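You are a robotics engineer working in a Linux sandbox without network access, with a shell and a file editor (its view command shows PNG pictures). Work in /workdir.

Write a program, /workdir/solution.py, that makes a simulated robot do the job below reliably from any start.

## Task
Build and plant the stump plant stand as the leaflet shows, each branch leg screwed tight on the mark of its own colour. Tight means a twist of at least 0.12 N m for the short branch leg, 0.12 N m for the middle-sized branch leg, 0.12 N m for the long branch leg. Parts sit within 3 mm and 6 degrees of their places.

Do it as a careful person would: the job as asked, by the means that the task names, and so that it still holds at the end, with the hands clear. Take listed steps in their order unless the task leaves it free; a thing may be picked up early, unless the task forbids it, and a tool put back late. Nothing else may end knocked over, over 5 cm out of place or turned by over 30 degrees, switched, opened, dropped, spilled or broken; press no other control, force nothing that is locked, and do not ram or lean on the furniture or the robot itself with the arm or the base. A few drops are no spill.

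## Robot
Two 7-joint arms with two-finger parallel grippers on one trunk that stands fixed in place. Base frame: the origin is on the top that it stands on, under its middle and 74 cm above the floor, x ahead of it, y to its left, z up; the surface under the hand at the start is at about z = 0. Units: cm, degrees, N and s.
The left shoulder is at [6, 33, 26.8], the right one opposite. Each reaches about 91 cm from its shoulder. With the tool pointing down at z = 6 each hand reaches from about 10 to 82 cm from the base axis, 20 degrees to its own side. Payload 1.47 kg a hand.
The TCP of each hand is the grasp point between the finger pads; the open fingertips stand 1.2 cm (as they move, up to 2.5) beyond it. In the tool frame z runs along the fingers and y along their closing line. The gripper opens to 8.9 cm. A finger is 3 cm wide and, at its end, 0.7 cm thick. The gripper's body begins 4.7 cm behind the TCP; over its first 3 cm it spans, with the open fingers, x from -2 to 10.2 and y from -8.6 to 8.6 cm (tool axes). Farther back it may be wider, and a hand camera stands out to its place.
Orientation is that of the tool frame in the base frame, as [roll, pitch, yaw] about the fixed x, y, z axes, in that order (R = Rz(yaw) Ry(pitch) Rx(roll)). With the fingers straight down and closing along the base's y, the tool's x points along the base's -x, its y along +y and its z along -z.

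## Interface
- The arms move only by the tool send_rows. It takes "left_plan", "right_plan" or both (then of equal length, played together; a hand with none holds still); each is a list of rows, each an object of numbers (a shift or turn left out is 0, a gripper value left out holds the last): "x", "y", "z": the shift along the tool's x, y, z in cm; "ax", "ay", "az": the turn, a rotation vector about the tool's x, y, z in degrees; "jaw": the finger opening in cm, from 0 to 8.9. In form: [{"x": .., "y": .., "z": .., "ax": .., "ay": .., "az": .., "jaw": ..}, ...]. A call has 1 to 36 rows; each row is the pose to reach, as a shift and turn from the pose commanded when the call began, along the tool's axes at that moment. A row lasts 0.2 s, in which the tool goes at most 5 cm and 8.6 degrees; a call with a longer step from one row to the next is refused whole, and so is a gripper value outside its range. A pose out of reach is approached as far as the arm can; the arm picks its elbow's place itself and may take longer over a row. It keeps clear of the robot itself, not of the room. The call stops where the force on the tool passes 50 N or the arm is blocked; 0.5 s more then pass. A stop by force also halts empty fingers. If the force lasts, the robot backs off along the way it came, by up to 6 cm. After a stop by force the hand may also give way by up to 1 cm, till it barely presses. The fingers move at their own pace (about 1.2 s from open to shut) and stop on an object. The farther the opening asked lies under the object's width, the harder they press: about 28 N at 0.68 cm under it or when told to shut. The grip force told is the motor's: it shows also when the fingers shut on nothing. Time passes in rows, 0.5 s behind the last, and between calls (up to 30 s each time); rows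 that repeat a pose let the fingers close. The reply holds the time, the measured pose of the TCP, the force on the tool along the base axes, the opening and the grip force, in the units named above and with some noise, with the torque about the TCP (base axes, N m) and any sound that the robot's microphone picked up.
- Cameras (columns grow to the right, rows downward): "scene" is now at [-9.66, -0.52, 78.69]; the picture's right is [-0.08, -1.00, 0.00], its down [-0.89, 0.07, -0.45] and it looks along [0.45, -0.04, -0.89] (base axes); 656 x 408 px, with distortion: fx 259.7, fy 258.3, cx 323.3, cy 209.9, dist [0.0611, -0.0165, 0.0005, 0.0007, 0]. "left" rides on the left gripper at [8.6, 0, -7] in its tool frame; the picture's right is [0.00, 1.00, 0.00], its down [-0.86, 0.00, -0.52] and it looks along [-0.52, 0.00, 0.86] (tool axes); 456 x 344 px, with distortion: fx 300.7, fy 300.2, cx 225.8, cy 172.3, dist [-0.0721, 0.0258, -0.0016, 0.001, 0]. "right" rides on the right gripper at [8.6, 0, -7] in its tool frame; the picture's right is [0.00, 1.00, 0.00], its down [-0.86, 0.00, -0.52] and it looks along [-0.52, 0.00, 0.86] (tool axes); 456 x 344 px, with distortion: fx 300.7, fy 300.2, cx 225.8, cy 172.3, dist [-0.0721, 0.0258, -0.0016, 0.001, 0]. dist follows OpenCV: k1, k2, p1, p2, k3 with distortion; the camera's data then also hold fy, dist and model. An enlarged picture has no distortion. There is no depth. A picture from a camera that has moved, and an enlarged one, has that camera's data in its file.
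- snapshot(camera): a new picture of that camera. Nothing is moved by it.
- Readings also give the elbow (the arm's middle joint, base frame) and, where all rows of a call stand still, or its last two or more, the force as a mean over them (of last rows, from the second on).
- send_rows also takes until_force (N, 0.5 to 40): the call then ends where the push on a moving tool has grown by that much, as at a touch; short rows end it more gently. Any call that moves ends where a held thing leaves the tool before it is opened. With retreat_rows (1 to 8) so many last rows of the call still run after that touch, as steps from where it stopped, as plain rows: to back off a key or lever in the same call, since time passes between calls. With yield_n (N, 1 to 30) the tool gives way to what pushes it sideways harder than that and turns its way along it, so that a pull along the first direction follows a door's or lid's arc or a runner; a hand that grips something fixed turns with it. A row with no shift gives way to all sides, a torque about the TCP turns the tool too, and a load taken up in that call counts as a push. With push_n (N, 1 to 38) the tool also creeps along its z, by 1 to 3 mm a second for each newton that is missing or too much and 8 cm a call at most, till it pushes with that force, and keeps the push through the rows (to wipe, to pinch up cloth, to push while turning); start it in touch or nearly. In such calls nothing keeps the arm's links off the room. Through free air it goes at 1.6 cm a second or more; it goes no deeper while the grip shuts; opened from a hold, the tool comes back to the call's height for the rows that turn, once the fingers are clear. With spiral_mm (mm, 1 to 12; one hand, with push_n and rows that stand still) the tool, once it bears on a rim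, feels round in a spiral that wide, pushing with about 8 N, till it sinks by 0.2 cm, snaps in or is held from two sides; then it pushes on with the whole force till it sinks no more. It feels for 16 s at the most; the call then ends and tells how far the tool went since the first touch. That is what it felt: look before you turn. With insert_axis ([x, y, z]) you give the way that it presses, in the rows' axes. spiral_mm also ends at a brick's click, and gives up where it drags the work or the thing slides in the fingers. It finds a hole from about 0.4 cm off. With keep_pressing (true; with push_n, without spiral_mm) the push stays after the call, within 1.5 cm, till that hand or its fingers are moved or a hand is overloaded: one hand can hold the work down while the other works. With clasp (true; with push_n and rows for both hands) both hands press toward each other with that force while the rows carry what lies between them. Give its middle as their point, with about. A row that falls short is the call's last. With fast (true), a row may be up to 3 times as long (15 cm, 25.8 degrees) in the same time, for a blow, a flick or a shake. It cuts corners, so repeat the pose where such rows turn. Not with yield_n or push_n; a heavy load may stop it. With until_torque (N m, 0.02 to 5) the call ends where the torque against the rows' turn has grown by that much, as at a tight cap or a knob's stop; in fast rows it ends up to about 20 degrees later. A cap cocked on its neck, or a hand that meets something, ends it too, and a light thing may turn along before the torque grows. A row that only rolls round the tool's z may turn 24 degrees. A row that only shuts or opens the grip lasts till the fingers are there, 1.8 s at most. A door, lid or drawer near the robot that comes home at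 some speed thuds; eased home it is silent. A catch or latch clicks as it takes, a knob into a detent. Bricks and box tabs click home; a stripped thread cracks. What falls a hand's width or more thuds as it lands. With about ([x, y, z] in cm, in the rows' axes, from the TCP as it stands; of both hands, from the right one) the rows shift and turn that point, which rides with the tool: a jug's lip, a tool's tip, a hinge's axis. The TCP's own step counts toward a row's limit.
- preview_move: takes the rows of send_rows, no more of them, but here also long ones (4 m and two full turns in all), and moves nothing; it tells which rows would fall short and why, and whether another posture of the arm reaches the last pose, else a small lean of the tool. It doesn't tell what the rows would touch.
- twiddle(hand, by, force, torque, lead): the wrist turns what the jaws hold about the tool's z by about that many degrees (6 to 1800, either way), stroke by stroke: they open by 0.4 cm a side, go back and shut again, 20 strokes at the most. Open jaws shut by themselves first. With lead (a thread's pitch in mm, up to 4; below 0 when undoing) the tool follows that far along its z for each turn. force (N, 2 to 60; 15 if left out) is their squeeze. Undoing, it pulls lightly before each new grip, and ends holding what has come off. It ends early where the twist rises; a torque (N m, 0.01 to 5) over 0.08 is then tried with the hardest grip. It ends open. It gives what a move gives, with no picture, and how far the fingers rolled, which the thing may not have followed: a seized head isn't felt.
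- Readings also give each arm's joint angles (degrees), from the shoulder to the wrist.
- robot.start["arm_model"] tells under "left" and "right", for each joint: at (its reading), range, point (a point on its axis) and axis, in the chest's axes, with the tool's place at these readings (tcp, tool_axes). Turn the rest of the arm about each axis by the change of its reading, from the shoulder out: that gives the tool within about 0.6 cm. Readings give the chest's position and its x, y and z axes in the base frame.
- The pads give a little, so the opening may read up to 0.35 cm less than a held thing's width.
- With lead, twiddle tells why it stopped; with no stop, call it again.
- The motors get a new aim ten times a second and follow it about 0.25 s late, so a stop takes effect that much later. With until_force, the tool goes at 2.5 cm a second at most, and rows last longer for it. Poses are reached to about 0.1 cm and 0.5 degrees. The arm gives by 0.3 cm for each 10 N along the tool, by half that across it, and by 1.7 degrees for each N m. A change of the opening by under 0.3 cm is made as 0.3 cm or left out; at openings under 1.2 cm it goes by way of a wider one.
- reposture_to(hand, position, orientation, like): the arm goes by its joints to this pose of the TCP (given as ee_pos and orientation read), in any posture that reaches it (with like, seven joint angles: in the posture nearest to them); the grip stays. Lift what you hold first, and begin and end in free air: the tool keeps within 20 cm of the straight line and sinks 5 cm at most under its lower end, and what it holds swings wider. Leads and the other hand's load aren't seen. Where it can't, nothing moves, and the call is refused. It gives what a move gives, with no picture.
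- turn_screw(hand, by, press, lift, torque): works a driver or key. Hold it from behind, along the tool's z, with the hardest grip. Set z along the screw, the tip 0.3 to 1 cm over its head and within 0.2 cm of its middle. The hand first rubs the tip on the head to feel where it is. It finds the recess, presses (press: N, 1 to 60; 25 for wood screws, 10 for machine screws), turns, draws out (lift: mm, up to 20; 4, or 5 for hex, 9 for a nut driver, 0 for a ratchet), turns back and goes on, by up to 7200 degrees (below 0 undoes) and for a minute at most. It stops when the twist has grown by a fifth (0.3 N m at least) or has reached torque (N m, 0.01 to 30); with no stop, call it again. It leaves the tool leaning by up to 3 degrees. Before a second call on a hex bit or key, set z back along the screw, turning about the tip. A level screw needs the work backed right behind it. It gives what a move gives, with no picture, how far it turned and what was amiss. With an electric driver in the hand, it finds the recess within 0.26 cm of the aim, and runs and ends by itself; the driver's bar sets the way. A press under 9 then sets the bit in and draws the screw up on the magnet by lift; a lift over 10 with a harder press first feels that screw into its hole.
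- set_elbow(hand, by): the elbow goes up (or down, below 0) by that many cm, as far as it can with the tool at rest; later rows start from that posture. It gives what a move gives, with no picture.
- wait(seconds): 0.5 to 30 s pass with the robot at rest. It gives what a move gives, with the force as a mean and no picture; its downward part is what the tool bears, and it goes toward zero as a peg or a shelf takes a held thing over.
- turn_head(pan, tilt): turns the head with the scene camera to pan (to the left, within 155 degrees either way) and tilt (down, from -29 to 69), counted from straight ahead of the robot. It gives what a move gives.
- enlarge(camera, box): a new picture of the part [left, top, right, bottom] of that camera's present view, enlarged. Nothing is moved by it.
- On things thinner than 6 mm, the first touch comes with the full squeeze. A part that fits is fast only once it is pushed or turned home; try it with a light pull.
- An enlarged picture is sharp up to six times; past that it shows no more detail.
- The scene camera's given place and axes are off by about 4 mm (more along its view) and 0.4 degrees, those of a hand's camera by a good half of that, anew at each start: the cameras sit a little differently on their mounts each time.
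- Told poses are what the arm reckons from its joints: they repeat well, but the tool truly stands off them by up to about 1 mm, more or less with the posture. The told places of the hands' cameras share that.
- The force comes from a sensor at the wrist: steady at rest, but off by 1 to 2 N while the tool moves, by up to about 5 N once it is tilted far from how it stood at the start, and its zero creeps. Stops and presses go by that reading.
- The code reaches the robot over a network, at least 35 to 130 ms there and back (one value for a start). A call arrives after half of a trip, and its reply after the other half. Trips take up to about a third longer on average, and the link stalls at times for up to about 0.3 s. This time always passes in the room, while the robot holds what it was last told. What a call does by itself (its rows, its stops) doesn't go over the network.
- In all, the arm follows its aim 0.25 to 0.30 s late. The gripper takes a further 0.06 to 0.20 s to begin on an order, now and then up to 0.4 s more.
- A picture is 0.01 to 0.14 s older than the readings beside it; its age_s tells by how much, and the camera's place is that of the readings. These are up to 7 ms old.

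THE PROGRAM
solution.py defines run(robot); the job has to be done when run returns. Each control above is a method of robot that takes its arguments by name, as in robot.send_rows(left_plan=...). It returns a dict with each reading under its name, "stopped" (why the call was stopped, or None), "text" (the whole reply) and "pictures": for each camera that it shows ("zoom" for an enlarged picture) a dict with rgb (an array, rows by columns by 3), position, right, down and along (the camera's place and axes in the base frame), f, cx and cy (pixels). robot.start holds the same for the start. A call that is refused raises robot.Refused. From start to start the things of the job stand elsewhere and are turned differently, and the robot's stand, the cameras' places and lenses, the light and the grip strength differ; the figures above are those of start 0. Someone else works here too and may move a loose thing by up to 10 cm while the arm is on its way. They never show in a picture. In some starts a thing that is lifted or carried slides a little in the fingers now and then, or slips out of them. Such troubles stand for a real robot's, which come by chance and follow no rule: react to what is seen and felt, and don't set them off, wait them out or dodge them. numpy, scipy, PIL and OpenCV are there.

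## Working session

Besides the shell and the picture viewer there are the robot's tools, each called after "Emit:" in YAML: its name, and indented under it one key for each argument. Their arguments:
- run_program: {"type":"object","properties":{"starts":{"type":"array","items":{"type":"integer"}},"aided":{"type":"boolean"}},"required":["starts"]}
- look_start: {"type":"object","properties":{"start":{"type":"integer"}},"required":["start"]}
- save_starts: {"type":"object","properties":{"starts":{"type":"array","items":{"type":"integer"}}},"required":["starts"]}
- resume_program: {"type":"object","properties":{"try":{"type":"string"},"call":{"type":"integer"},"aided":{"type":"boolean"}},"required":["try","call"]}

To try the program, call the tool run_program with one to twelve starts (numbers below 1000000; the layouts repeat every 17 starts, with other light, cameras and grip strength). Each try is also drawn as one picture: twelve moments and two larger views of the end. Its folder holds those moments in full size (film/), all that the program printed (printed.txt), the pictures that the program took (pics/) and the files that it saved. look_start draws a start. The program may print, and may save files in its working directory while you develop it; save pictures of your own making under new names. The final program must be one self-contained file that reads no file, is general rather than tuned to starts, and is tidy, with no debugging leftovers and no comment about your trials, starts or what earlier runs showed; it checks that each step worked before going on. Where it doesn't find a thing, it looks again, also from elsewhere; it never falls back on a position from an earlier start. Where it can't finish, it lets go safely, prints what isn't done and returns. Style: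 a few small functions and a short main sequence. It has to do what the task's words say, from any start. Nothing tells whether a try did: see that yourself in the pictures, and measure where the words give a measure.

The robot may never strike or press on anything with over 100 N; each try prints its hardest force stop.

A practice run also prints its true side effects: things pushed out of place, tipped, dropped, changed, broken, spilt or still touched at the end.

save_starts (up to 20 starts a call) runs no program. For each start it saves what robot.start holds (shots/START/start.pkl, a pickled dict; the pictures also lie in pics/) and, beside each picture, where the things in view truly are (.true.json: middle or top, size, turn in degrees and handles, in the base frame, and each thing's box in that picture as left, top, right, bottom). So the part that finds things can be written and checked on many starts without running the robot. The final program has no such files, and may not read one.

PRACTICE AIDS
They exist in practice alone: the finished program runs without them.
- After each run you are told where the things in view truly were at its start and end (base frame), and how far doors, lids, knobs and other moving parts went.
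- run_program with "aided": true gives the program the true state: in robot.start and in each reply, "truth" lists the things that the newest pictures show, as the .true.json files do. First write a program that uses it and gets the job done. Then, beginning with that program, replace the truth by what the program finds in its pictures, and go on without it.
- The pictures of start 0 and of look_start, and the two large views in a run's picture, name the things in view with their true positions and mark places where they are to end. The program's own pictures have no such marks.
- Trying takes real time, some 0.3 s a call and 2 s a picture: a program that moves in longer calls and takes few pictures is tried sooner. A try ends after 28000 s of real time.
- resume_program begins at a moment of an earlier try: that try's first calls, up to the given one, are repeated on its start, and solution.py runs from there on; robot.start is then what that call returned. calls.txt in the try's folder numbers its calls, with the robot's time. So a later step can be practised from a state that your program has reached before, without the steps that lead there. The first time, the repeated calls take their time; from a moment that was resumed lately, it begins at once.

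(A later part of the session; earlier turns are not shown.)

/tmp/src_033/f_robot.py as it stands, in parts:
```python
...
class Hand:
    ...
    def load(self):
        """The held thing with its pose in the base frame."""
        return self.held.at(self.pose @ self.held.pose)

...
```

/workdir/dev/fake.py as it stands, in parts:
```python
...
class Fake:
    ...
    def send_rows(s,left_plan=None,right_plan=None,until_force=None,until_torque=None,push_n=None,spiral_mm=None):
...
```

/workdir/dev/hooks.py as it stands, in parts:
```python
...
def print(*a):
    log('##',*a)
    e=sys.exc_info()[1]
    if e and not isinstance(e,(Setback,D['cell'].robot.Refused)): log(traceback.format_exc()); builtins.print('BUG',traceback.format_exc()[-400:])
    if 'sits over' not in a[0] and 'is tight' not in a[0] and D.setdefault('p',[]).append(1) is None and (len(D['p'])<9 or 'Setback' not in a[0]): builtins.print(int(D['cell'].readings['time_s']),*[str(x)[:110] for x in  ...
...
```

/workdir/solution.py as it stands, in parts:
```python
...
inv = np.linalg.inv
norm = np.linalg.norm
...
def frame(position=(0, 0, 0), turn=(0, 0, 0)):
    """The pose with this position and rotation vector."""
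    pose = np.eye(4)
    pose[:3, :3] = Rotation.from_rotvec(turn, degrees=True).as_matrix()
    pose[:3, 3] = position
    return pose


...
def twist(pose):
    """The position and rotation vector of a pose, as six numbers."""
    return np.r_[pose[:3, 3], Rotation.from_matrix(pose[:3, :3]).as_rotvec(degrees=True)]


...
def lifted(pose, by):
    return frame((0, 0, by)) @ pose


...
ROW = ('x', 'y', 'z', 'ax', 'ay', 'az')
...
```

```bash
cd /workdir; sed -n 380,744p src/g_task.py
```

```text
    towards = [*free_spots(cell.scene, thing.middle(), takers), cell.scene.table[:3, 3]][0]
    plan = cheapest(plan_shove(hand, thing, towards) for hand in cell.hands)
    if not plan:
        raise Setback(f'no hand can get at the {thing.kind}')
    hand = plan.hand
    hand.travel(plan)
    hand.grip(0)
    if not hand.move(plan.poses[1], 0.5, until_force=5):
        hand.move(plan.poses[2], 0.5, until_force=7)
    cell.scene.lose(thing)
    hand.move(hand.pose @ frame((0, 0, -7)), 2.5)
    hand.grip(OPEN / 2)


def choose(cell, thing, takers):
    """What to lift next so as to get a thing, how, and whether it can go straight to the stand; or None."""
    scene = cell.scene
    direct = cheapest(plan_grasp(hand, thing, grasp_yaws(thing), 0) for hand in takers if lean(thing.pose) < 8)
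    relay = None if direct and direct.cost < 6 else plan_relay(cell, thing, takers)
    if direct and not (relay and relay.cost + 2 < direct.cost):
        return thing, direct, True
    if relay:
        return thing, relay, False
    if thing.error > 0.55 and (picture := view(cell.hands, thing.middle(), 22, range(0, 360, 20), (0, -20, 20))):
        examine(scene, picture, thing)
        thing.error = min(thing.error, 0.5)
        raise Changed(f'the {thing.kind} needed a closer look')
    for other in sorted(scene.loose, key=lambda other: apart(other.pose, thing.pose)):
        if other is not thing and other.kind in GRIPS and apart(other.pose, thing.pose) < 12:
            if plan := plan_relay(cell, other, takers):
                return other, plan, False
    return None


def spins(kind, goal):
    return [goal @ spin(angle) for angle in ((0, 180) if kind == 'slice' else AROUND)]


def fetch(cell, kind, seat):
    """Get a thing of this kind upright into a hand that can put it on its seat, and give that hand."""
    scene, model = cell.scene, Thing(kind, np.eye(4))
    held = model.at(inv(grasp_pose(model, 0, 0)))
    for attempt in range(12):
        wanted = search(cell, kind)
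        cell.tries += attempt > 2
        takers = [hand for hand in cell.hands if plan_placing(hand, held, spins(kind, scene.stump.pose @ seat))]
        if not takers:
            raise Setback(f'neither hand can bring the {kind} to its place')
        try:
            stubborn = wanted.setbacks % 3 == 2
            if stubborn or not (choice := choose(cell, wanted, takers)):
                wanted.setbacks += 1
                if stubborn:
                    shove(cell, wanted, takers)
                continue
            thing, plan, direct = choice
            pick_up(thing, plan)
        except Changed:
            wanted.setbacks += attempt > 3
            continue
        except Setback:
            wanted.setbacks += 1
            raise
        if direct and abs(plan.hand.width - GRIPS[kind].width) < 0.5:
            return plan.hand
        set_down(plan.hand, takers)
    wanted.setbacks += 1
    raise Setback(f'the {kind} keeps getting away')


# ---------------------------------------------------------------- building

COLUMNS = {'red': ('short leg', 'slice', 'saucer', 'orange pot', 'rosette'),
           'yellow': ('middle leg', 'slice', 'saucer', 'blue pot', 'barrel cactus'),
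           'blue': ('long leg', 'slice', 'saucer', 'yellow pot', 'column cactus')}
# For each layer: how high its part hangs when it misses its seat, how high it may stay once it has found it,
# and how far off the middle it may seem to be.
Layer = namedtuple('Layer', 'missed seated off')
LEG_LAYER, SLICE_LAYER, SAUCER_LAYER, POT_LAYER, PLANT_LAYER = range(5)
LAYERS = {LEG_LAYER: Layer(0.8, 0.6, 0.5), SLICE_LAYER: Layer(1.05, 0.45, 0.35), SAUCER_LAYER: Layer(0.4, 0.2, 0.28),
          POT_LAYER: Layer(1.05, 0.5, 0.17), PLANT_LAYER: Layer(1.05, 0.6, 0.6)}
TIGHT = 0.2


def seat_of(mark, layer):
    """Where a layer's part belongs over a mark, in the stump's frame; slices lie along the stump's rim."""
    leg = Thing(COLUMNS[mark][0], np.eye(4)).height - PEG
    return STUDS[mark] @ frame((0, 0, sum((leg, 1.6, 0.55, 0.55)[:layer])), (0, 0, 90))


def level(hand, goal):
    """The tool's pose, turned no further than needed, that has the held thing upright on a goal."""
    angle = heading((inv(goal) @ hand.load().pose)[:, 0])
    return goal @ spin(180 * round(angle / 180) if hand.held.kind == 'slice' else angle) @ inv(hand.held.pose)


def feel_for_stud(hand, work):
    """Rub the held leg round in a spiral, so lightly that the stump stays put; tells whether it sinks or sticks."""
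    sunk = hand.pose[2, 3] - 0.2
    for first in range(1, 40, 3):
        turn = np.arange(first, first + 3) ** 0.5 * 3.4
        spiral = np.c_[np.cos(turn), np.sin(turn), 0 * turn] * turn[:, None] / 55
        hand.send([{'x': x, 'y': y} for x, y, _ in placed(inv(hand.pose) @ work, spiral).tolist()], push_n=3)
        if hand.pose[2, 3] < sunk or norm(hand.reading('ft_force')[:2]) > 5:
            return True
    return False


def sink(hand, work, layer):
    """Lower the held part on to its seat; tells whether it got there. Nothing is rubbed on a slice: it would turn."""
    limits = LAYERS[layer]
    if limits.seated < touch_down(hand, work, limits.missed + 0.3) < limits.missed + 0.4:
        if layer == LEG_LAYER and feel_for_stud(hand, work):
            return True
        if layer == SLICE_LAYER:
            hand.send([{}] * 2, push_n=4, spiral_mm=4)
    return -0.9 < hand.pose[2, 3] - work[2, 3] < limits.seated


def locate_seat(scene, picture, mark, layer, others=()):
    """Where a picture shows that a part belongs, by the whole stand and by the part under it; None if it does not."""
    if not locate_stand(scene, picture, others, but=(mark, layer)):
        return None
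    goal = scene.stump.pose @ seat_of(mark, layer)
    if layer > LEG_LAYER:
        under, rest = scene.part(mark, layer - 1), scene.stand(but=(mark, layer - 1))
        found = fit(under, [rest, *others], [picture], (0.2, 0.2, 0, 0, 0, 2), reach=0.4)
        goal[:2, 3] += (found.pose - under.pose)[:2, 3] / 2 * (found.share > 0.4)
    return goal


def mount(hand, mark, layer):
    """Put the held part on its seat, let go, and check by eye that it sits there."""
    scene, kind = hand.scene, hand.held.kind
    plan = plan_placing(hand, hand.held, spins(kind, scene.stump.pose @ seat_of(mark, layer)))
    if not plan:
        raise Setback(f'there is no way down to the place of the {kind}')
    hand.travel(plan)
    picture = hand.look()
    check_load(hand, picture)
    goal = locate_seat(scene, picture, mark, layer, [hand.load()])
    if goal is None:
        raise Setback('the stand is not where it was')
    work = level(hand, goal)
    if apart(work, plan.poses[-1]) > 1.5:
        raise Changed('the stand has moved')
    if not sink(hand, work, layer):
        lift_off(hand)
        hand.held.setbacks += 1
        raise (Changed if hand.held.setbacks < 3 else Setback)(f'the {kind} did not find its seat')
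    hand.send([{}] * 3, push_n=3)
    release(hand, (mark, layer))
    picture = hand.look()
    at_goal = layer != SLICE_LAYER and sits(scene, picture, mark, layer, goal)
    if not (at_goal or check_seat(scene, picture, mark, layer)):
        scene.unmount(picture, mark)
        raise Changed(f'the {kind} does not sit in its place')
    if misplaced(scene, picture, mark, range(layer)):
        inspect(hand.cell, [mark])


def sits(scene, picture, mark, layer, goal, leeway=0):
    """Whether a picture shows a part at its goal, or a loose leg as far over it as its thread leaves it."""
    part = scene.part(mark, layer).at(lifted(goal, 0.4 * (mark not in scene.tight)))
    others = [scene.stand(but=(mark, layer)), *scene.loose]
    if layer < scene.top(mark):
        seen = fit(part, others, [picture], (0.3, 0.3, 0, 0, 0, 6 * (layer == SLICE_LAYER)), reach=0.7)
        shows = seen.share > 0.4
    else:
        seen = track(part, picture, 0.8, others)
        shows = seen.trust > 0.15
    off = twist(inv(goal) @ seen.pose)
    return shows and norm(off[:2]) < LAYERS[layer].off + leeway and abs(off[5]) < 4 + 10 * leeway


def check_seat(scene, picture, mark, layer, leeway=0):
    """Whether a picture shows the stand with a part on its seat."""
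    goal = locate_seat(scene, picture, mark, layer, [scene.part(mark, layer)])
    return goal is not None and sits(scene, picture, mark, layer, goal, leeway)


def misplaced(scene, picture, mark, layers):
    """Those of these layers over a mark that a picture shows out of place; covered legs and saucers cannot stray."""
    return [layer for layer in layers if layer in (SLICE_LAYER, POT_LAYER, scene.top(mark))
            and not check_seat(scene, picture, mark, layer, leeway=0.1)]


def confirm(cell, mark):
    """Look at the parts over a mark from up to two sides; if one is out of place, the topmost has to come off."""
    scene, yaws, doubt = cell.scene, np.arange(0, 360, 20), None
    top = scene.top(mark)
    faults, target = range(top + 1), scene.part(mark, top).middle()
    for _ in range(2):
        if picture := view(cell.hands, target, 23, yaws, (0, -15)):
            if not (faults := misplaced(scene, picture, mark, faults)):
                scene.take_in(picture)
                return True
            yaws, doubt = heading(picture.pose[:3, 3] - target) + np.arange(80, 281, 20), picture
    if doubt:
        part = scene.unmount(doubt, mark)
        print(f'The {COLUMNS[mark][faults[0]]} over the {mark} mark is out of place.')
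        if faults[0] < top and part in scene.loose and (plan := plan_relay(cell, part, cell.hands)):
            pick_up(part, plan)
            set_down(plan.hand, cell.hands)
    return not doubt


def inspect(cell, marks=COLUMNS):
    """Strip what stands over these marks down to the parts that still sit on their seats."""
    for mark in marks:
        while cell.scene.top(mark) >= (mark in cell.scene.tight) and not confirm(cell, mark):
            pass


def roll(hand, angle, **options):
    count = int(abs(angle) / 23) + 1
    return hand.send([{'az': angle * k / count} for k in range(1, count + 1)], **options)


def wrist_room(hand, joints, width, things):
    """How far the wrist can roll back and on from a posture."""
    angles = np.arange(-340, 341, 5)
    joints = joints + np.outer(angles * hand.arm.mirror, np.eye(7)[6])
    gap = hand.clearance(joints, width, things, working=True)
    now = gap[angles == 0][0]
    blocked = angles[(gap < min(0.5, now / 2, now - 0.05)) | (np.abs(joints[:, 6]) > hand.arm.high[6] - 2)]
    return float(blocked[blocked < 0].max(initial=-345) + 5), float(blocked[blocked > 0].min(initial=345) - 5)


def twist_felt(hand):
    hand.send([{}] * 3)
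    return hand.reading('ft_torque')[2]


def stroke(hand, centre, width, things):
    """Roll the open hand back, grip the leg and turn it on; tells whether the wrist felt that it is tight."""
    back, on = wrist_room(hand, hand.joints, width + PLAY, things)
    if on - back < 20:
        raise Setback('the wrist has no room to turn the leg')
    roll(hand, back)
    hand.centre(hand_pose(centre, heading(hand.pose[:, 0])))
    zero, start = twist_felt(hand), hand.joints[6]
    hand.grip(0)
    if abs(hand.width - width) > 0.5:
        raise Setback('the fingers missed the leg')
    tight = False
    if roll(hand, on - back - 10, until_torque=0.1):
        for _ in range(12):
            tight = twist_felt(hand) - zero > TIGHT
            if tight or abs(hand.joints[6] - start) > on - back:
                break
            roll(hand, 3)
    hand.let_go()
    return tight


def plan_turning(hand, leg, yaws, things):
    """A grasp of a leg that costs the less, the longer the strokes are that it leaves room for."""
    approaches = [from_above(grasp_pose(leg, yaw, 0)) for yaw in yaws]
    plan = hand.plan(np.array(approaches), 0, GRIPS[leg.kind].width + PLAY, things)
    if not plan:
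        return None
    back, on = wrist_room(hand, hand.arm.postures(plan.poses[-1:], [plan.joints])[0][0], plan.width, things)
    return plan._replace(cost=plan.cost + 1500 / (on - back + 1))


def tighten(cell, mark):
    """Screw a seated leg down, stroke by stroke."""
    scene, leg = cell.scene, cell.scene.part(mark, LEG_LAYER)
    leg.pose, things = lifted(leg.pose, 0.3), scene.loose + [scene.stand(but=(mark, LEG_LAYER))]
    quarters = np.reshape(AROUND, (4, -1))
    plan = cheapest(plan_turning(hand, leg, yaws, things) for hand in cell.hands for yaws in quarters)
    if not plan:
        raise Setback(f'no hand can get at the {leg.kind} to turn it')
    hand = plan.hand
    hand.travel(plan)
    if not check_seat(scene, hand.look(), mark, LEG_LAYER):
        raise Setback(f'the {leg.kind} does not show on its stud')
    work = scene.stump.pose @ inv(things[-1].pose) @ plan.poses[-1]
    if apart(work, plan.poses[-1]) > 1.5:
        raise Changed('the stand has moved')
    hand.move(lifted(work, 7), jaw=plan.width)
    if hand.move(work, 0.5, until_force=5):
        raise Setback(f'the fingers met something on the way to the {leg.kind}')
    if not any(stroke(hand, work[:3, 3], GRIPS[leg.kind].width, things) for _ in range(30)):
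        raise Setback(f'the {leg.kind} does not get tight')
    scene.tight.add(mark)
    hand.move(lifted(hand.pose, 7), 2.5)


def jobs(scene):
    """The marks and layers that are still to do, in the leaflet's order."""
    return [(mark, layer) for layer in LAYERS for mark in COLUMNS
            if (mark, layer) not in scene.mounted or layer == LEG_LAYER and mark not in scene.tight]


def advance(cell):
    """Take the next step of the leaflet."""
    mark, layer = jobs(cell.scene)[0]
    for hand in cell.hands:
        if not hand.calibrated:
            calibrate(hand)
    if (mark, layer) in cell.scene.mounted:
        tighten(cell, mark)
        print(f'The {COLUMNS[mark][layer]} is tight.')
    else:
        holding = [hand for hand in cell.hands if hand.held]
        mount(holding[0] if holding else fetch(cell, COLUMNS[mark][layer], seat_of(mark, layer)), mark, layer)
        print(f'The {COLUMNS[mark][layer]} sits over the {mark} mark.')
    cell.tries = 0
    if not jobs(cell.scene):
        inspect(cell)


def withdraw(cell):
    """Free the hands gently, put down what they hold and draw them back."""
    for hand in cell.hands:
        if not hand.parked:
            rise = np.clip(32 - hand.pose[2, 3], 0, 7)
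            if hand.held:
                lift_off(hand, rise)
                set_down(hand, cell.hands)
            else:
                hand.let_go()
                hand.move(lifted(hand.pose, rise), 1.5)
            hand.park()


def build(cell):
    """Work through the leaflet; after a setback, draw back and look at everything again first."""
    setbacks, shaken = 0, False
    while (shaken or jobs(cell.scene)) and setbacks < 60 and not cell.out_of_time():
        try:
            if not cell.scene.stump:
                get_bearings(cell)
            elif shaken:
                withdraw(cell)
                survey(cell)
                inspect(cell)
            else:
                advance(cell)
            shaken = False
        except Exception as setback:
            print(f'Setback: {setback}.')
            setbacks, shaken = setbacks + 1, shaken or not isinstance(setback, Changed)
            cell.tries += 1


def stop_safely(cell):
    """Draw the hands back; what one of them cannot put on a bare spot is lowered where it is until it bears."""
    with contextlib.suppress(Setback, cell.robot.Refused):
        withdraw(cell)
    for hand in cell.hands:
        with contextlib.suppress(Setback, cell.robot.Refused):
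            if hand.held:
                hand.move(lifted(hand.pose, -hand.load().bottom() - 1), 0.5, until_force=4)
                release(hand)


def run(robot):
    cell = Cell(robot)
    build(cell)
    stop_safely(cell)
    undone = [f'the {COLUMNS[mark][layer]} over the {mark} mark' for mark, layer in jobs(cell.scene)]
    print(f'Not done: {", ".join(undone)}.' if undone else 'The stand is built and planted.')
```

```bash
cd /workdir; ls runs/033_start96 runs/033_start96/pics | head -120 | tr '\n' ' '; echo; sed -n 505,585p runs/033_start96/calls.txt | cut -c1-260; tail -8 runs/033_start96/printed.txt; free -m
```

```text
runs/033_start96: calls.txt film film.png pics printed.txt solution.py  runs/033_start96/pics: 000_left.json 000_left.png 000_right.json 000_right.png 000_scene.json 000_scene.png 010_zoom.json 010_zoom.png 012_zoom.json 012_zoom.png 014_zoom.json 014_zoom.png 017_zoom.json 017_zoom.png 018_zoom.json 018_zoom.png 019_zoom.json 019_zoom.png 020_zoom.json 020_zoom.png 021_zoom.json 021_zoom.png 022_zoom.json 022_zoom.png 023_zoom.json 023_zoom.png 024_zoom.json 024_zoom.png 025_zoom.json 025_zoom.png 026_zoom.json 026_zoom.png 027_zoom.json 027_zoom.png 031_zoom.json 031_zoom.png 034_zoom.json 034_zoom.png 036_zoom.json 036_zoom.png 043_zoom.json 043_zoom.png 045_zoom.json 045_zoom.png 048_zoom.json 048_zoom.png 052_zoom.json 052_zoom.png 059_zoom.json 059_zoom.png 061_zoom.json 061_zoom.png 063_zoom.json 063_zoom.png 066_zoom.json 066_zoom.png 070_zoom.json 070_zoom.png 078_zoom.json 078_zoom.png 083_zoom.json 083_zoom.png 100_zoom.json 100_zoom.png 107_zoom.json 107_zoom.png 111_zoom.json 111_zoom.png 126_zoom.json 126_zoom.png 128_zoom.json 128_zoom.png 196_zoom.json 196_zoom.png 204_zoom.json 204_zoom.png 209_zoom.json 209_zoom.png 221_zoom.json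 221_zoom.png 228_zoom.json 228_zoom.png 231_zoom.json 231_zoom.png 241_zoom.json 241_zoom.png 244_zoom.json 244_zoom.png 292_zoom.json 292_zoom.png 301_zoom.json 301_zoom.png 304_zoom.json 304_zoom.png 320_zoom.json 320_zoom.png 322_zoom.json 322_zoom.png 390_zoom.json 390_zoom.png 399_zoom.json 399_zoom.png 402_zoom.json 402_zoom.png 412_zoom.json 412_zoom.png 416_zoom.json 416_zoom.png 424_zoom.json 424_zoom.png 427_zoom.json 
505 782.1 s reposture_to
506 784.2 s reposture_to
507 786.9 s reposture_to
508 789.5 s reposture_to
509 789.5 s enlarge
510 790.7 s send_rows
511 794.1 s send_rows
512 794.9 s send_rows
513 795.8 s send_rows
514 796.6 s send_rows
515 800.1 s send_rows
516 801.3 s send_rows
517 803.0 s send_rows
518 804.2 s send_rows
519 804.2 s enlarge
520 807.7 s reposture_to
521 810.1 s reposture_to
522 811.1 s send_rows
523 812.9 s reposture_to
524 814.7 s reposture_to
525 817.2 s reposture_to
526 817.3 s enlarge
527 819.0 s send_rows
528 819.8 s send_rows
529 821.4 s send_rows
530 822.4 s send_rows
531 824.1 s send_rows
532 826.6 s reposture_to
533 828.2 s reposture_to
534 830.7 s reposture_to
535 831.8 s turn_head
536 831.9 s enlarge
537 832.2 s enlarge
538 832.3 s enlarge
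539 832.4 s enlarge
540 832.4 s enlarge
541 832.5 s enlarge
542 832.6 s enlarge
543 832.7 s enlarge
544 832.8 s enlarge
545 832.9 s enlarge
546 832.9 s enlarge
547 842.2 s reposture_to
548 844.6 s reposture_to
549 844.6 s enlarge
550 849.6 s reposture_to
551 849.7 s enlarge
552 856.4 s reposture_to
553 856.5 s enlarge
554 863.6 s reposture_to
555 866.0 s reposture_to
556 868.0 s send_rows
557 869.7 s reposture_to
558 872.2 s reposture_to
559 874.7 s reposture_to
560 874.8 s enlarge
561 876.5 s send_rows
562 877.4 s send_rows
563 879.0 s send_rows
564 880.2 s send_rows
565 882.0 s send_rows
566 884.5 s reposture_to
567 886.9 s reposture_to
568 889.4 s reposture_to
569 890.5 s turn_head
570 890.5 s enlarge
571 890.9 s enlarge
572 891.0 s enlarge
573 891.1 s enlarge
574 891.1 s enlarge
575 891.2 s enlarge
576 891.3 s enlarge
577 891.4 s enlarge
578 891.5 s enlarge
579 891.5 s enlarge
580 891.6 s enlarge
The slice sits over the yellow mark.
The slice sits over the blue mark.
The saucer sits over the red mark.
The saucer sits over the yellow mark.
The saucer sits over the blue mark.
The orange pot sits over the red mark.
Setback: the fingers did not get down to the blue pot.
Setback: the fingers did not get down to the blue pot.
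               total        used        free      shared  buff/cache   available
Mem:            3984         352        3584          13         292        3632
Swap:              0           0           0
```

```bash
cd /workdir; python3 - <<'E'
import cv2,numpy as np,json
ims=[]
for n in ('526','560','549','551'):
    im=cv2.imread(f'runs/033_start96/pics/{n}_zoom.png'); print(n,im.shape,json.load(open(f'runs/033_start96/pics/{n}_zoom.json')))
    ims.append(cv2.resize(im,(760,573)))
cv2.imwrite('/tmp/m.png',np.vstack([np.hstack(ims[:2]),np.hstack(ims[2:])]))
E
cat dev/hooks.py
```

```text
526 (347, 456, 3) {'position': [47.38, -17.39, 9.68], 'right': [0.4996, -0.8663, 0.0019], 'down': [-0.743, -0.4274, 0.5151], 'along': [-0.4454, -0.2587, -0.8572], 'f': 286.2, 'cx': 226.3, 'cy': 172.7, 'age_s': 0.025}


# ==== dev hooks
import sys, time, pickle, traceback, builtins, os
np.set_printoptions(suppress=True, linewidth=200)
NAMES={'stump foot':'stump','log slice':'slice','pot saucer':'saucer','orange thumb pot':'orange pot','blue thumb pot':'blue pot','yellow thumb pot':'yellow pot','rosette succulent':'rosette','barrel cactus':'barrel cactus','column cactus':'column cactus','short branch leg':'short leg','middle-sized branch leg':'middle leg','long branch leg':'long leg','plant stand leaflet':'leaflet','peg strip':'strip'}
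D={'cell':None,'n':0,'t0':time.time(),'depth':0,'looks':[]}
def log(*a):
    c=D['cell']; D['f'].write('%6.1f %s%s\n'%(c.readings['time_s'] if c else 0,' '*D['depth'],' '.join(str(np.round(x,2).tolist()) if isinstance(x,(np.ndarray,float)) else str(x) for x in a)))
def print(*a):
    log('##',*a)
    e=sys.exc_info()[1]
    if e and not isinstance(e,(Setback,D['cell'].robot.Refused)): log(traceback.format_exc()); builtins.print('BUG',traceback.format_exc()[-400:])
    if 'sits over' not in a[0] and 'is tight' not in a[0] and D.setdefault('p',[]).append(1) is None and (len(D['p'])<9 or 'Setback' not in a[0]): builtins.print(int(D['cell'].readings['time_s']),*[str(x)[:110] for x in a])
def versus(thing):
    c=[t for t in D['cell'].readings.get('truth') or [] if NAMES.get(t['name'])==thing.kind]
    if not c: return ''
    t=min(c,key=lambda t:norm(np.array(t['centre'])-thing.middle())); d=thing.middle()-t['centre']
    if thing.kind=='stump': d[2]=0
    yaw=heading(thing.pose[:,2 if 45<lean(thing.pose)<135 else 0])
    return 'err %s lean %.0f/%s'%(d.round(2).tolist(),lean(thing.pose),t['tilt'])+(' dyaw %.1f'%((yaw-t['yaw']+90)%180-90) if aslant(thing) or thing.kind in YAWS else '')
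def wrap(owner,name,before=None,after=None):
    f=getattr(owner,name) if owner else globals()[name]
    def g(*a,**k):
        if before: log(name,*before(*a,**k))
        D['depth']+=1
        try: r=f(*a,**k)
        finally: D['depth']-=1
        if after: log(name,'->',*after(r,*a,**k))
        return r
    if owner: setattr(owner,name,g)
    else: globals()[name]=g
_init=Cell.__init__
def _i(self,robot): _init(self,robot); D['cell']=self
Cell.__init__=_i
_call=Cell.call
def _c(self,control,**k):
    D['n']+=1
    try: r=_call(self,control,**k)
    except self.robot.Refused as e: log('REFUSED',control,str(e)[:150]); raise
    s=r.get('stopped')
    if s and 'asked' not in s: log('STOP call',D['n'],control,s[:160])
    for l in r['text'].split('\n'):
        if 'sound' in l.lower() or 'heard' in l.lower(): log('SOUND',l[:100])
    for h in ('left','right'):
        F=np.array(r.get(h+'_ft_force',[0,0,0]))
        if norm(F)>9 and r[h+'_ee_pos'][2]<70: log('FORCE call',D['n'],control,h,F,np.array(r[h+'_ft_torque']))
    return r
Cell.call=_c
_dev=Cell.develop
def _d(self,camera,data,mount=np.eye(4),**kw):
    p=_dev(self,camera,data,mount,**kw); k=len(D['looks'])
    rec={'k':k,'call':D['n'],'camera':camera,'data':dict(data,rgb=cv2.imencode('.jpg',data['rgb'],[1,95,cv2.IMWRITE_JPEG_SAMPLING_FACTOR,cv2.IMWRITE_JPEG_SAMPLING_FACTOR_444])[1]),'mount':mount,'readings':{a:b for a,b in self.readings.items() if a not in('pictures','text')},
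         'loose':[(t.kind,t.pose.copy(),t.trust) for t in self.scene.loose],'stump':self.scene.stump and self.scene.stump.pose.copy(),'mounted':{a:(b.kind,b.pose) for a,b in self.scene.mounted.items()},
         'furniture':[(t.kind,t.pose) for t in self.scene.furniture],'table':(self.scene.table,self.scene.half),'held':[h.held and (h.held.kind,h.held.pose.copy()) for h in self.hands],'by':sys._getframe(3 if sys._getframe(2).f_code.co_name=='view' else 2).f_code.co_name,'ref':self.table_colours.get(camera)}
    D['looks'].append(k); pickle.dump(rec,D['lf']); D['lf'].flush(); log('look',k,camera,'call',D['n']); return p
Cell.develop=_d
def brief(t): return '%s %.2f %s%s%s'%(t.kind.replace(' cactus',''),t.trust,str(t.middle()[:2].round().astype(int).tolist()).replace(' ',''),' L%.0f'%lean(t.pose) if lean(t.pose)>5 else '',' z%.1f'%t.points()[:,2].min() if abs(t.points()[:,2].min())>.3 else '')
def inv_(cell): return [' | '.join(map(brief,cell.scene.loose)),'missing',[k for k in STOCK if cell.scene.missing(k)]]
wrap(None,'survey',None,lambda r,c:inv_(c))
wrap(None,'peer',None,lambda r,c:inv_(c)[1:])
wrap(None,'calibrate',lambda h:[h.side],lambda r,h:[twist(h.mount),versus(h.scene.stump)])
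wrap(None,'locate_stand',None,lambda r,s,*a,**k:[r,twist(s.stump.pose)[[0,1,5]],versus(s.stump)])
wrap(Scene,'scrutinise',None,lambda r,s,t,p:[brief(r),versus(r)]+(['hole',float(hole_shade(r,p))] if t.kind=='slice' else []))
wrap(None,'propped',None,lambda r,t,p,o:[brief(t),'=>',brief(r)])
_ad=Scene.admit
def _a(s,t,p):
    r=_ad(s,t,p)
    if r and len(D['looks'])>4: log('admit',brief(t),versus(t))
    return r
Scene.admit=_a
wrap(Scene,'lose',lambda s,t:[brief(t),sys._getframe(2).f_code.co_name])
wrap(None,'pick_up',lambda t,p:[brief(t),p.hand.side,'cost %.1f tilt %.0f w %.1f'%(p.cost,heading(-p.poses[-1][2,2::-2]),p.width)],lambda r,t,p:['w',p.hand.width])
_cl=check_load
def check_load(h,p):
    a=h.seeming.at(h.seeming.pose); b=sight_load(h,p,a); v=versus(h.load()); _cl(h,p); ch=twist(h.seeming.pose@inv(a.pose))
    log('load moved',b.middle()-a.middle(),twist(b.pose@inv(a.pose))[4:],'w',h.width,v,*(['ADOPT',ch[[2,5]],versus(h.load())] if norm(ch)>.01 else []))
wrap(None,'close_on',None,lambda r,h,t:['seeming',h.seeming.middle()-h.held.middle(),twist(h.seeming.pose@inv(h.held.pose))[4:],versus(h.load())])
wrap(None,'touch_down',None,lambda r,h,w,a:[r,'off',h.pose[:2,3]-w[:2,3],h.reading('ft_force')])
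wrap(None,'sink',None,lambda r,h,w,l:[r,h.pose[:3,3]-w[:3,3],h.reading('ft_force')])
wrap(None,'caught',None,lambda r,h:[r,h.pose[2,3],h.reading('ft_force')])
wrap(None,'feel_for_stud',None,lambda r,h,w:[h.pose[:3,3]-w[:3,3],h.reading('ft_force')])
wrap(None,'release',None,lambda r,h,p=None:[brief(r),'tilt %.0f'%heading(-h.pose[2,2::-2])])
wrap(None,'mount',lambda h,m,l:[h.side,m,l])
wrap(None,'shove',lambda c,t,k:[brief(t)])
wrap(None,'inspect',lambda *a:[])
_cs=sits
def sits(s,p,m,l,goal,leeway=0):
    r=_cs(s,p,m,l,goal,leeway); seen=s.part(m,l).at(lifted(goal,.4*(m not in s.tight))); o=[s.stand(but=(m,l)),*s.loose]
    if l<s.top(m): seen.pose,seen.trust,_=fit(seen,o,[p],(.3,.3,0,0,0,6*(l==1)),reach=.7)
    else: seen=track(seen,p,.8,o)
    log('seat' if l==s.top(m) else 'under',m,l,r,'trust',float(seen.trust),twist(inv(goal)@seen.pose)[[0,1,5]],versus(seen)); return r
wrap(Scene,'unmount',lambda s,p,m:[m,s.top(m)])
_sw=Hand.swing
def _s(h,g,c=2):
    r=_sw(h,g,c)
    if not r or c<2: log('swing',h.side,r,c,g.round(),h.joints.round())
    return r
Hand.swing=_s
wrap(None,'tighten',lambda c,m:[m])
wrap(None,'wrist_room',None,lambda r,*a:[r])
wrap(None,'twist_felt',None,lambda r,h:[float(r),'q7',float(h.joints[6]),h.reading('ft_force')])
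_rt=Hand.route
def _r(h,g):
    try: r=_rt(h,g)
    except Setback:
        log('NOROUTE',h.side,h.joints.round(),g.round(),h.arm.poses(g[None])[0][:3,3],h.clearance(np.array([h.joints,g]),h.width,h.scene.things()),h.clearance(np.linspace(h.joints,g,12),h.width,h.scene.things())); raise
    log('route',h.side,len(r)-2,'vias',g.round()); return r
Hand.route=_r
_run=run
def run(robot):
    D['f']=open('log.txt','w',buffering=1); D['lf']=open('looks.pkl','wb'); pickle.dump({k:v for k,v in robot.start.items()},D['lf'])
    try: _run(robot)
    except Exception:
        log(traceback.format_exc()); builtins.print(traceback.format_exc()[-600:])
    builtins.print('real %.0f cpu %.0f'%(time.time()-D['t0'],time.process_time()))
wrap(Scene,'follow_leaflet',None,lambda r,s,p:[twist(s.furniture[1].pose)[[0,1,5]]])[ WARN:0@0.015] global loadsave.cpp:275 findDecoder imread_('runs/033_start96/pics/560_zoom.png'): can't open/read file: check file path/integrity
Traceback (most recent call last):
  File "<stdin>", line 4, in <module>
AttributeError: 'NoneType' object has no attribute 'shape'
```

View /tmp/m.png

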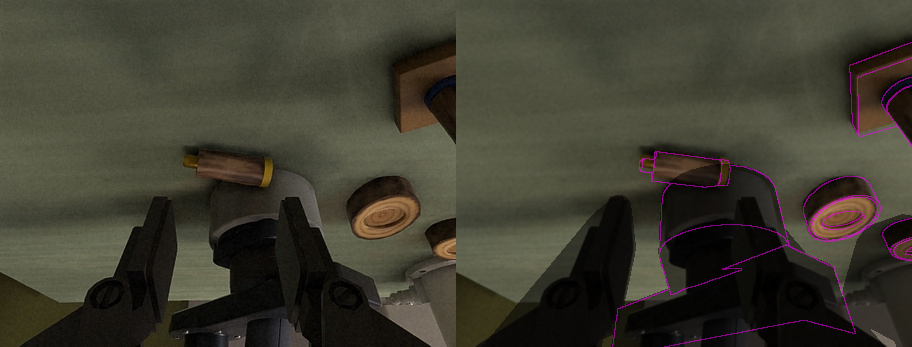

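```bash
cd /workdir; ls runs/033_start96/pics | tail -24 | tr '\n' ' '; python3 - <<'E'
import cv2,numpy as np,json,glob
fs=sorted(glob.glob('runs/033_start96/pics/*_zoom.png'))
fs=[f for f in fs if f.split('/')[-1][:3] in ('526','509','519','549','551','553','536')]
print(fs)
ims=[cv2.resize(cv2.imread(f),(684,520)) for f in fs[-4:]]
while len(ims)<4: ims.append(ims[0]*0)
cv2.imwrite('/tmp/m.png',np.vstack([np.hstack(ims[:2]),np.hstack(ims[2:])]))
E
```

```text
611_zoom.json 611_zoom.png 621_zoom.json 621_zoom.png 622_zoom.json 622_zoom.png 623_zoom.json 623_zoom.png 624_zoom.json 624_zoom.png 625_zoom.json 625_zoom.png 626_zoom.json 626_zoom.png 627_zoom.json 627_zoom.png 628_zoom.json 628_zoom.png 629_zoom.json 629_zoom.png 630_zoom.json 630_zoom.png 631_zoom.json 631_zoom.png ['runs/033_start96/pics/526_zoom.png']
```

View /workdir/runs/033_start96/pics/526_zoom.png

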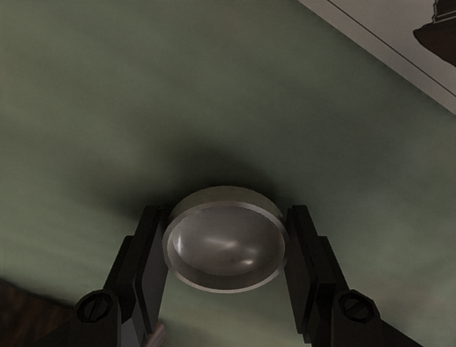

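```bash
cd /workdir; ls runs/033_start96/pics/*.png | tail -32 | xargs -n1 basename | tr '\n' ' '; python3 - <<'E'
import cv2,numpy as np,json,glob
ims=[]
for n in ('577','611','602','604'):
    f=f'runs/033_start96/pics/{n}_zoom.png'
    im=cv2.imread(f)
    if im is None: print('no',n); im=np.zeros((10,10,3),np.uint8)
    else: print(n,json.load(open(f[:-3]+'json')))
    ims.append(cv2.resize((255*(im/255.)**0.7).astype(np.uint8),(684,520)))
cv2.imwrite('/tmp/m.png',np.vstack([np.hstack(ims[:2]),np.hstack(ims[2:])]))
E
```

```text
537_zoom.png 543_zoom.png 552_zoom.png 558_zoom.png 568_zoom.png 576_zoom.png 586_zoom.png 587_zoom.png 588_zoom.png 589_zoom.png 590_zoom.png 591_zoom.png 592_zoom.png 593_zoom.png 594_zoom.png 595_zoom.png 596_zoom.png 599_zoom.png 601_zoom.png 604_zoom.png 611_zoom.png 621_zoom.png 622_zoom.png 623_zoom.png 624_zoom.png 625_zoom.png 626_zoom.png 627_zoom.png 628_zoom.png 629_zoom.png 630_zoom.png 631_zoom.png no 577
611 {'position': [15.53, -51.57, 13.18], 'right': [-0.8671, -0.4982, -0.0021], 'down': [-0.2198, 0.3786, 0.8991], 'along': [-0.4471, 0.78, -0.4378], 'f': 286.2, 'cx': 226.3, 'cy': 172.7, 'age_s': 0.046}
no 602
604 {'position': [36.03, -17.01, 35.36], 'right': [-0.343, -0.9393, 0.0023], 'down': [-0.8056, 0.2954, 0.5136], 'along': [-0.4831, 0.1744, -0.858], 'f': 286.2, 'cx': 226.3, 'cy': 172.7, 'age_s': 0.04}[ WARN:0@0.008] global loadsave.cpp:275 findDecoder imread_('runs/033_start96/pics/577_zoom.png'): can't open/read file: check file path/integrity
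[ WARN:0@0.022] global loadsave.cpp:275 findDecoder imread_('runs/033_start96/pics/602_zoom.png'): can't open/read file: check file path/integrity
```

View /tmp/m.png

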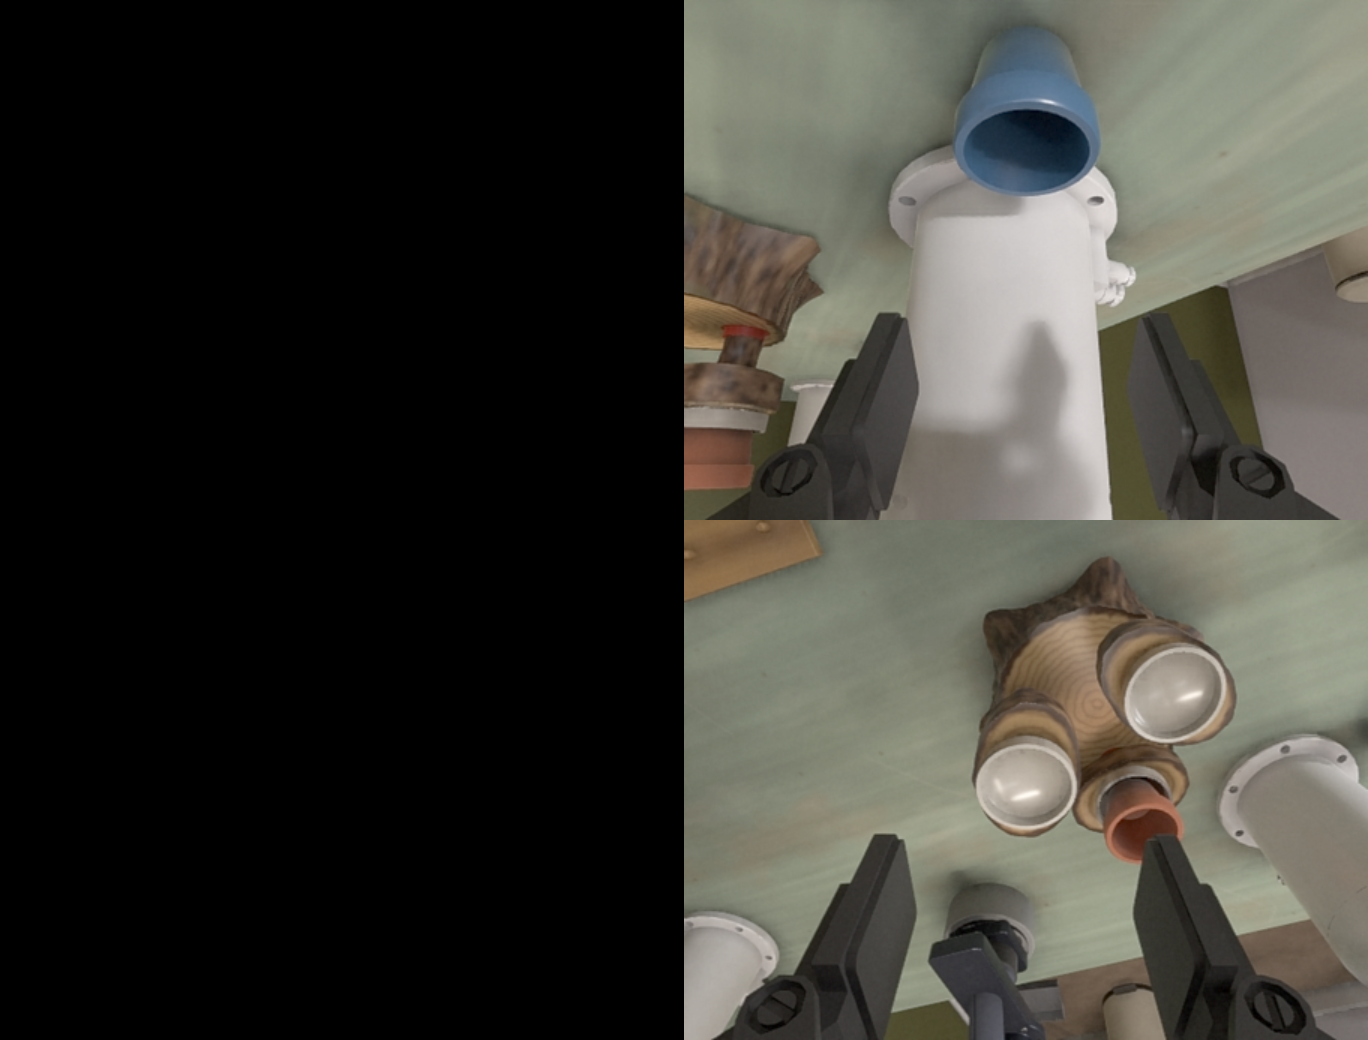

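```bash
cd /workdir; cp solution.py /tmp/solution_033.py; cat > /tmp/probe.py <<'E'


def run(robot):
    r = robot.start
    print(r.keys()); print(r.get('text','')[:900])
    from scipy.spatial.transform import Rotation as R
    def pose(r): return frame(r['right_ee_pos'], R.from_euler('xyz', r['right_orientation'], degrees=True).as_rotvec(degrees=True))
    p = pose(r); goal = lifted(p, -7)
    shift = twist(inv(p) @ goal)
    rows = [dict(zip(ROW, (shift * k / 15).tolist())) for k in range(1, 16)]
    try: print('PREVIEW', robot.preview_move(right_plan=rows)['text'][:900])
    except Exception as e: print('pv', e)
    r = robot.send_rows(right_plan=rows, until_force=5)
    print('MOVE', r['stopped'], r['text'][:1200])
    for k in range(2):
        p = pose(r); shift = twist(inv(p) @ goal); n = int(norm(shift[:3]) / .5) + 1
        rows = [dict(zip(ROW, (shift * k / n).tolist())) for k in range(1, n + 1)]
        r = robot.send_rows(right_plan=rows, until_force=5)
        print('MOVE', r['stopped'], r['right_ee_pos'], r['right_ft_force'], r['right_joint angles'])
    robot.snapshot(camera='right')
E
cat /tmp/solution_033.py /tmp/probe.py > solution.py
```

```text
(no output)
```

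Emit:
resume_program:
  try: "033_start96"
  call: 562

```text
start 96: the program ran to its end; ended at 879 s after 5 calls; force stops 0; side effects: none; picture: runs/034_start96/film.png
truly, at the start (base frame, cm): stump foot middle [22.4, -18.3, 2.9], turned -84.0 degrees; log slice middle [13.9, -0.9, 1.0], turned 36.0 degrees; pot saucer middle [39.8, -21.7, 0.8], turned -146.0 degrees; orange thumb pot middle [19.2, -34.6, 2.1], turned -117.0 degrees; rosette succulent middle [43.2, -46.8, 2.9], turned 9.0 degrees; log slice middle [22.8, 11.4, 1.0], turned 65.0 degrees; barrel cactus middle [34.3, -49.3, 3.2], turned 48.0 degrees; log slice middle [33.1, 1.1, 1.0], turned -95.0 degrees; yellow thumb pot middle [26.9, -44.1, 2.1], turned -1.0 degrees; column cactus middle [36.1, -34.1, 4.0], turned 54.0 degrees; short branch leg middle [44.3, -8.5, 1.1], turned 171.0 degrees; middle-sized branch leg middle [38.5, -28.9, 1.1], turned 65.0 degrees; long branch leg middle [42.5, 11.4, 5.9], turned -95.0 degrees; plant stand leaflet middle [58.0, -19.5, 13.3], turned -90.0 degrees; peg strip middle [42.0, 5.4, 1.1], turned -95.0 degrees
truly, at the end (base frame, cm): stump foot middle [22.6, -17.8, 2.9], turned -84.0 degrees; log slice middle [17.6, -18.4, 9.0], turned -84.0 degrees; pot saucer middle [24.6, -13.2, 15.6], turned -22.0 degrees; orange thumb pot middle [17.6, -18.3, 12.2], turned -136.0 degrees; rosette succulent middle [43.2, -46.8, 2.9], turned 9.0 degrees; log slice middle [24.6, -13.2, 14.2], turned 157.0 degrees; pot saucer middle [25.7, -21.8, 13.0], turned -65.0 degrees; blue thumb pot middle [9.9, -42.2, 2.1], turned -167.0 degrees; barrel cactus middle [34.3, -49.3, 3.2], turned 48.0 degrees; log slice middle [25.6, -21.8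, 11.6], turned -144.0 degrees; pot saucer middle [17.7, -18.4, 10.4], turned 113.0 degrees; column cactus middle [36.1, -34.1, 4.0], turned 54.0 degrees; short branch leg middle [17.6, -18.4, 7.1], turned 112.0 degrees; middle-sized branch leg middle [25.6, -21.8, 8.4], turned -157.0 degrees; long branch leg middle [24.6, -13.2, 9.7], turned -134.0 degrees
'right_mean force', 'right_ft_torque', 'right_grip_width', 'right_grip_force', 'right_joint angles', 'right_elbow', "right joints allow a turn about the tool's z of", 'chest position', 'chest axes', 'head pan, tilt', 'pictures', 'arm_model'])
time_s: 874.4
left_ee_pos: [23.46, 22.9, 115.02]
left_orientation: [24.9, -22.6, 99.0]
left_ft_force: [0.7, -0.4, -0.7]
left_mean force: [0.84, -0.28, -0.94]
left_ft_torque: [-0.12, -0.07, 0.04]
left_grip_width: 6.24
left_grip_force: 0.1
left_joint angles: [36.2, -2.8, -5.1, 30.8, -0.1, 5.1, 45.0]
left_elbow: [9.29, 31.09, 56.3]
right_ee_pos: [9.99, -42.07, 12.0]
right_orientation: [-180.0, 32.9, -59.8]
right_ft_force: [0.5, -0.7, 0.5]
right_mean force: [0.48, -0.7, 0.45]
right_ft_torque: [0.04, 0.04, -0.01]
right_grip_width: 6.27
right_grip_force: 0.1
right_joint angles: [-61.3, -39.0, -1.4, 168.9, -2.2, 83.0, -1.4]
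right_elbow: [-1.0, -20.4, 52.89]
right joints allow a turn about the tool's z of: [30.0, 0.0]
chest position: [-0.0, -0.01, 26.81]
chest axes: [[1.0, 0.0, 0.0], [0.0, 1.0, 0.0], [0.0, 0.0, 1.0]]
head pan, tilt: [-8.1, 63.1]
PREVIEW right hand would fall short: row 5, 6, 7, 8, 9, 10, 11, 12, 13, 14, 15 (row 5: the arm would meet the robot's body; short by 0.4 cm and 0.0 degrees; no clear posture reaches the last pose from here; it does with the tool turned by [6.0, -11.0, -8.0] degrees about the base axes)
MOVE None time_s: 876.1
left_ee_pos: [23.46, 22.9, 115.02]
left_orientation: [24.9, -22.6, 99.0]
left_ft_force: [0.9, -0.4, -1.0]
left_ft_torque: [-0.13, -0.09, 0.03]
left_grip_width: 6.24
left_grip_force: 0.0
left_joint angles: [36.2, -2.8, -5.1, 30.8, -0.1, 5.1, 44.9]
left_elbow: [9.29, 31.09, 56.3]
right_ee_pos: [9.95, -42.01, 9.99]
right_orientation: [-180.0, 32.9, -59.8]
right_ft_force: [0.0, 0.0, 0.6]
right_ft_torque: [-0.06, -0.03, -0.01]
right_grip_width: 6.27
right_grip_force: 0.0
right_joint angles: [-61.2, -35.7, -1.6, 170.8, -2.4, 77.8, -1.3]
right_elbow: [-0.29, -21.8, 53.71]
right hand out of reach, approached as far as the arm can: row 5 (row 5: the arm would meet the robot's body; short by 0.4 cm and 0.0 degrees)
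right joints allow a turn about the tool's z of: [30.0, 0.0]
chest position: [-0.0, -0.01, 26.81]
chest axes: [[1.0, 0.0, 0.0], [0.0, 1.0, 0.0], [0.0, 0.0, 1.0]]
head pan, tilt: [-8.1, 63.1]
MOVE None [9.96, -42.02, 10.01] [-0.2, -0.1, 0.7] [-61.2, -35.7, -1.6, 170.8, -2.4, 77.8, -1.3]
MOVE None [9.96, -42.02, 9.92] [0.0, -0.2, 0.8] [-61.2, -35.5, -1.7, 170.9, -2.4, 77.5, -1.3]
```

```bash
cd /workdir; cp /tmp/solution_033.py solution.py; cat dev/lib.py | head -60; ls shots | tr '\n' ' '; grep -l "did not get down" runs/*/printed.txt runs/*/log.txt 2>/dev/null | tr '\n' ' '
```

```text
import pickle,sys,time,glob,os
for _n in sorted(glob.glob('/workdir/src/*.py')): exec(compile(open(_n).read(),_n,'exec'))
np.set_printoptions(suppress=True,linewidth=160)
_s=open('/workdir/dev/train0.py').read(); exec(_s[_s.index('NAMES='):_s.index('if __name__')])
def mosaic(ims,n,path='/tmp/m.png',w=None):
    h0,w0=ims[0].shape[:2]; w=w or w0; ims=[cv2.resize(i,(w,int(h0*w/w0)),interpolation=cv2.INTER_AREA if w<w0 else cv2.INTER_CUBIC) for i in ims]
    while len(ims)%n: ims.append(ims[0]*0)
    cv2.imwrite(path,np.vstack([np.hstack(ims[i:i+n]) for i in range(0,len(ims),n)])[...,::-1])
def overlay(P,things,rgb=None):
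    im=(P.rgb if rgb is None else rgb).astype(np.uint8).copy(); im[P.open==0]//=2
    if things:
        b,c=draw(things,P); e=cv2.morphologyEx(b,cv2.MORPH_GRADIENT,np.ones((2,2)))>0; im[e]=(im[e]+np.array([255,0,255]))//2
    return im
def prep(st,p,r,ref=None,mount=np.eye(4)):
    P=Picture(p,mount)
    for side in('left','right'): P.hide(Arm(st,side).balls(np.array([r[side+'_joint angles']]),8.9)[0]+(0,0,0,1))
    P.hide(POLE_BALLS)
    for so in SHAPES['post']: P.open[P.area(Thing('post',np.eye(4),[so]).points())]=0
    if ref is None:
        g=np.mgrid[10:46:1,-25:26:1].reshape(2,-1).T; px=P.project(np.c_[g,0*g[:,0]]); ok=P.read(P.open,px)>0; px=px[ok].astype(int); ref=np.median(P.rgb[px[:,1],px[:,0]],0)
    P.sort_colours(ref); return P,ref
PAL={'table':(90,130,100),'grey':(255,255,255),'wood':(230,180,110),'bark':(100,60,30),'soil':(0,0,0),'yellow':(255,255,0),'red':(255,0,0),'blue':(0,80,255),'purple':(170,60,220),'teal':(0,200,200),'green':(0,230,0)}
def paint(P):
    im=sum(P.odds[k][...,None]*np.array(v) for k,v in PAL.items()); return (im+(1-sum(P.odds[k] for k in PAL))[...,None]*np.array([255,0,255])).astype(np.uint8)
def load_run(run):
    f=open(f'/workdir/runs/{run}/looks.pkl' if not run.startswith('/') else run+'/looks.pkl','rb'); st=pickle.load(f); L=[]
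    try:
        while 1: L.append(pickle.load(f))
    except Exception: pass
    return st,L
class Stub:
    class Refused(Exception): pass
def restore(st,r):
    R=Stub(); R.start=st; c=Cell(R); c.readings.update(r['readings']); s=c.scene
    s.furniture=[Thing(k,p) for k,p in r['furniture']]; s.table,s.half=r['table']
    for k,p,t in r['loose']: s.loose.append(Thing(k,p)); s.loose[-1].trust=t
    if r['stump'] is not None: s.stump=Thing('stump',r['stump'])
    s.mounted={a:Thing(*b) for a,b in r['mounted'].items()}
    for h,x in zip(c.hands,r['held']):
        h.held=x and Thing(*x); h.parked=h.pose[2,3]>90
        if h.side==r['camera']: h.mount=r['mount']
    if r['ref'] is not None: c.table_colours[r['camera']]=r['ref']
    d=dict(r['data'],rgb=cv2.imdecode(r['data']['rgb'],1))
    return c,c.develop(r['camera'],d,r['mount']),d
0 1 10 11 12 13 14 15 16 2 3 4 5 6 7 8 9 runs/021_start28/printed.txt runs/021_start32/printed.txt runs/026_start37/printed.txt runs/029_start49/printed.txt runs/031_start66/printed.txt runs/033_start96/printed.txt runs/021_start28/log.txt runs/021_start32/log.txt runs/026_start37/log.txt runs/029_start49/log.txt runs/029_start57/log.txt runs/031_start62/log.txt runs/031_start66/log.txt 
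```

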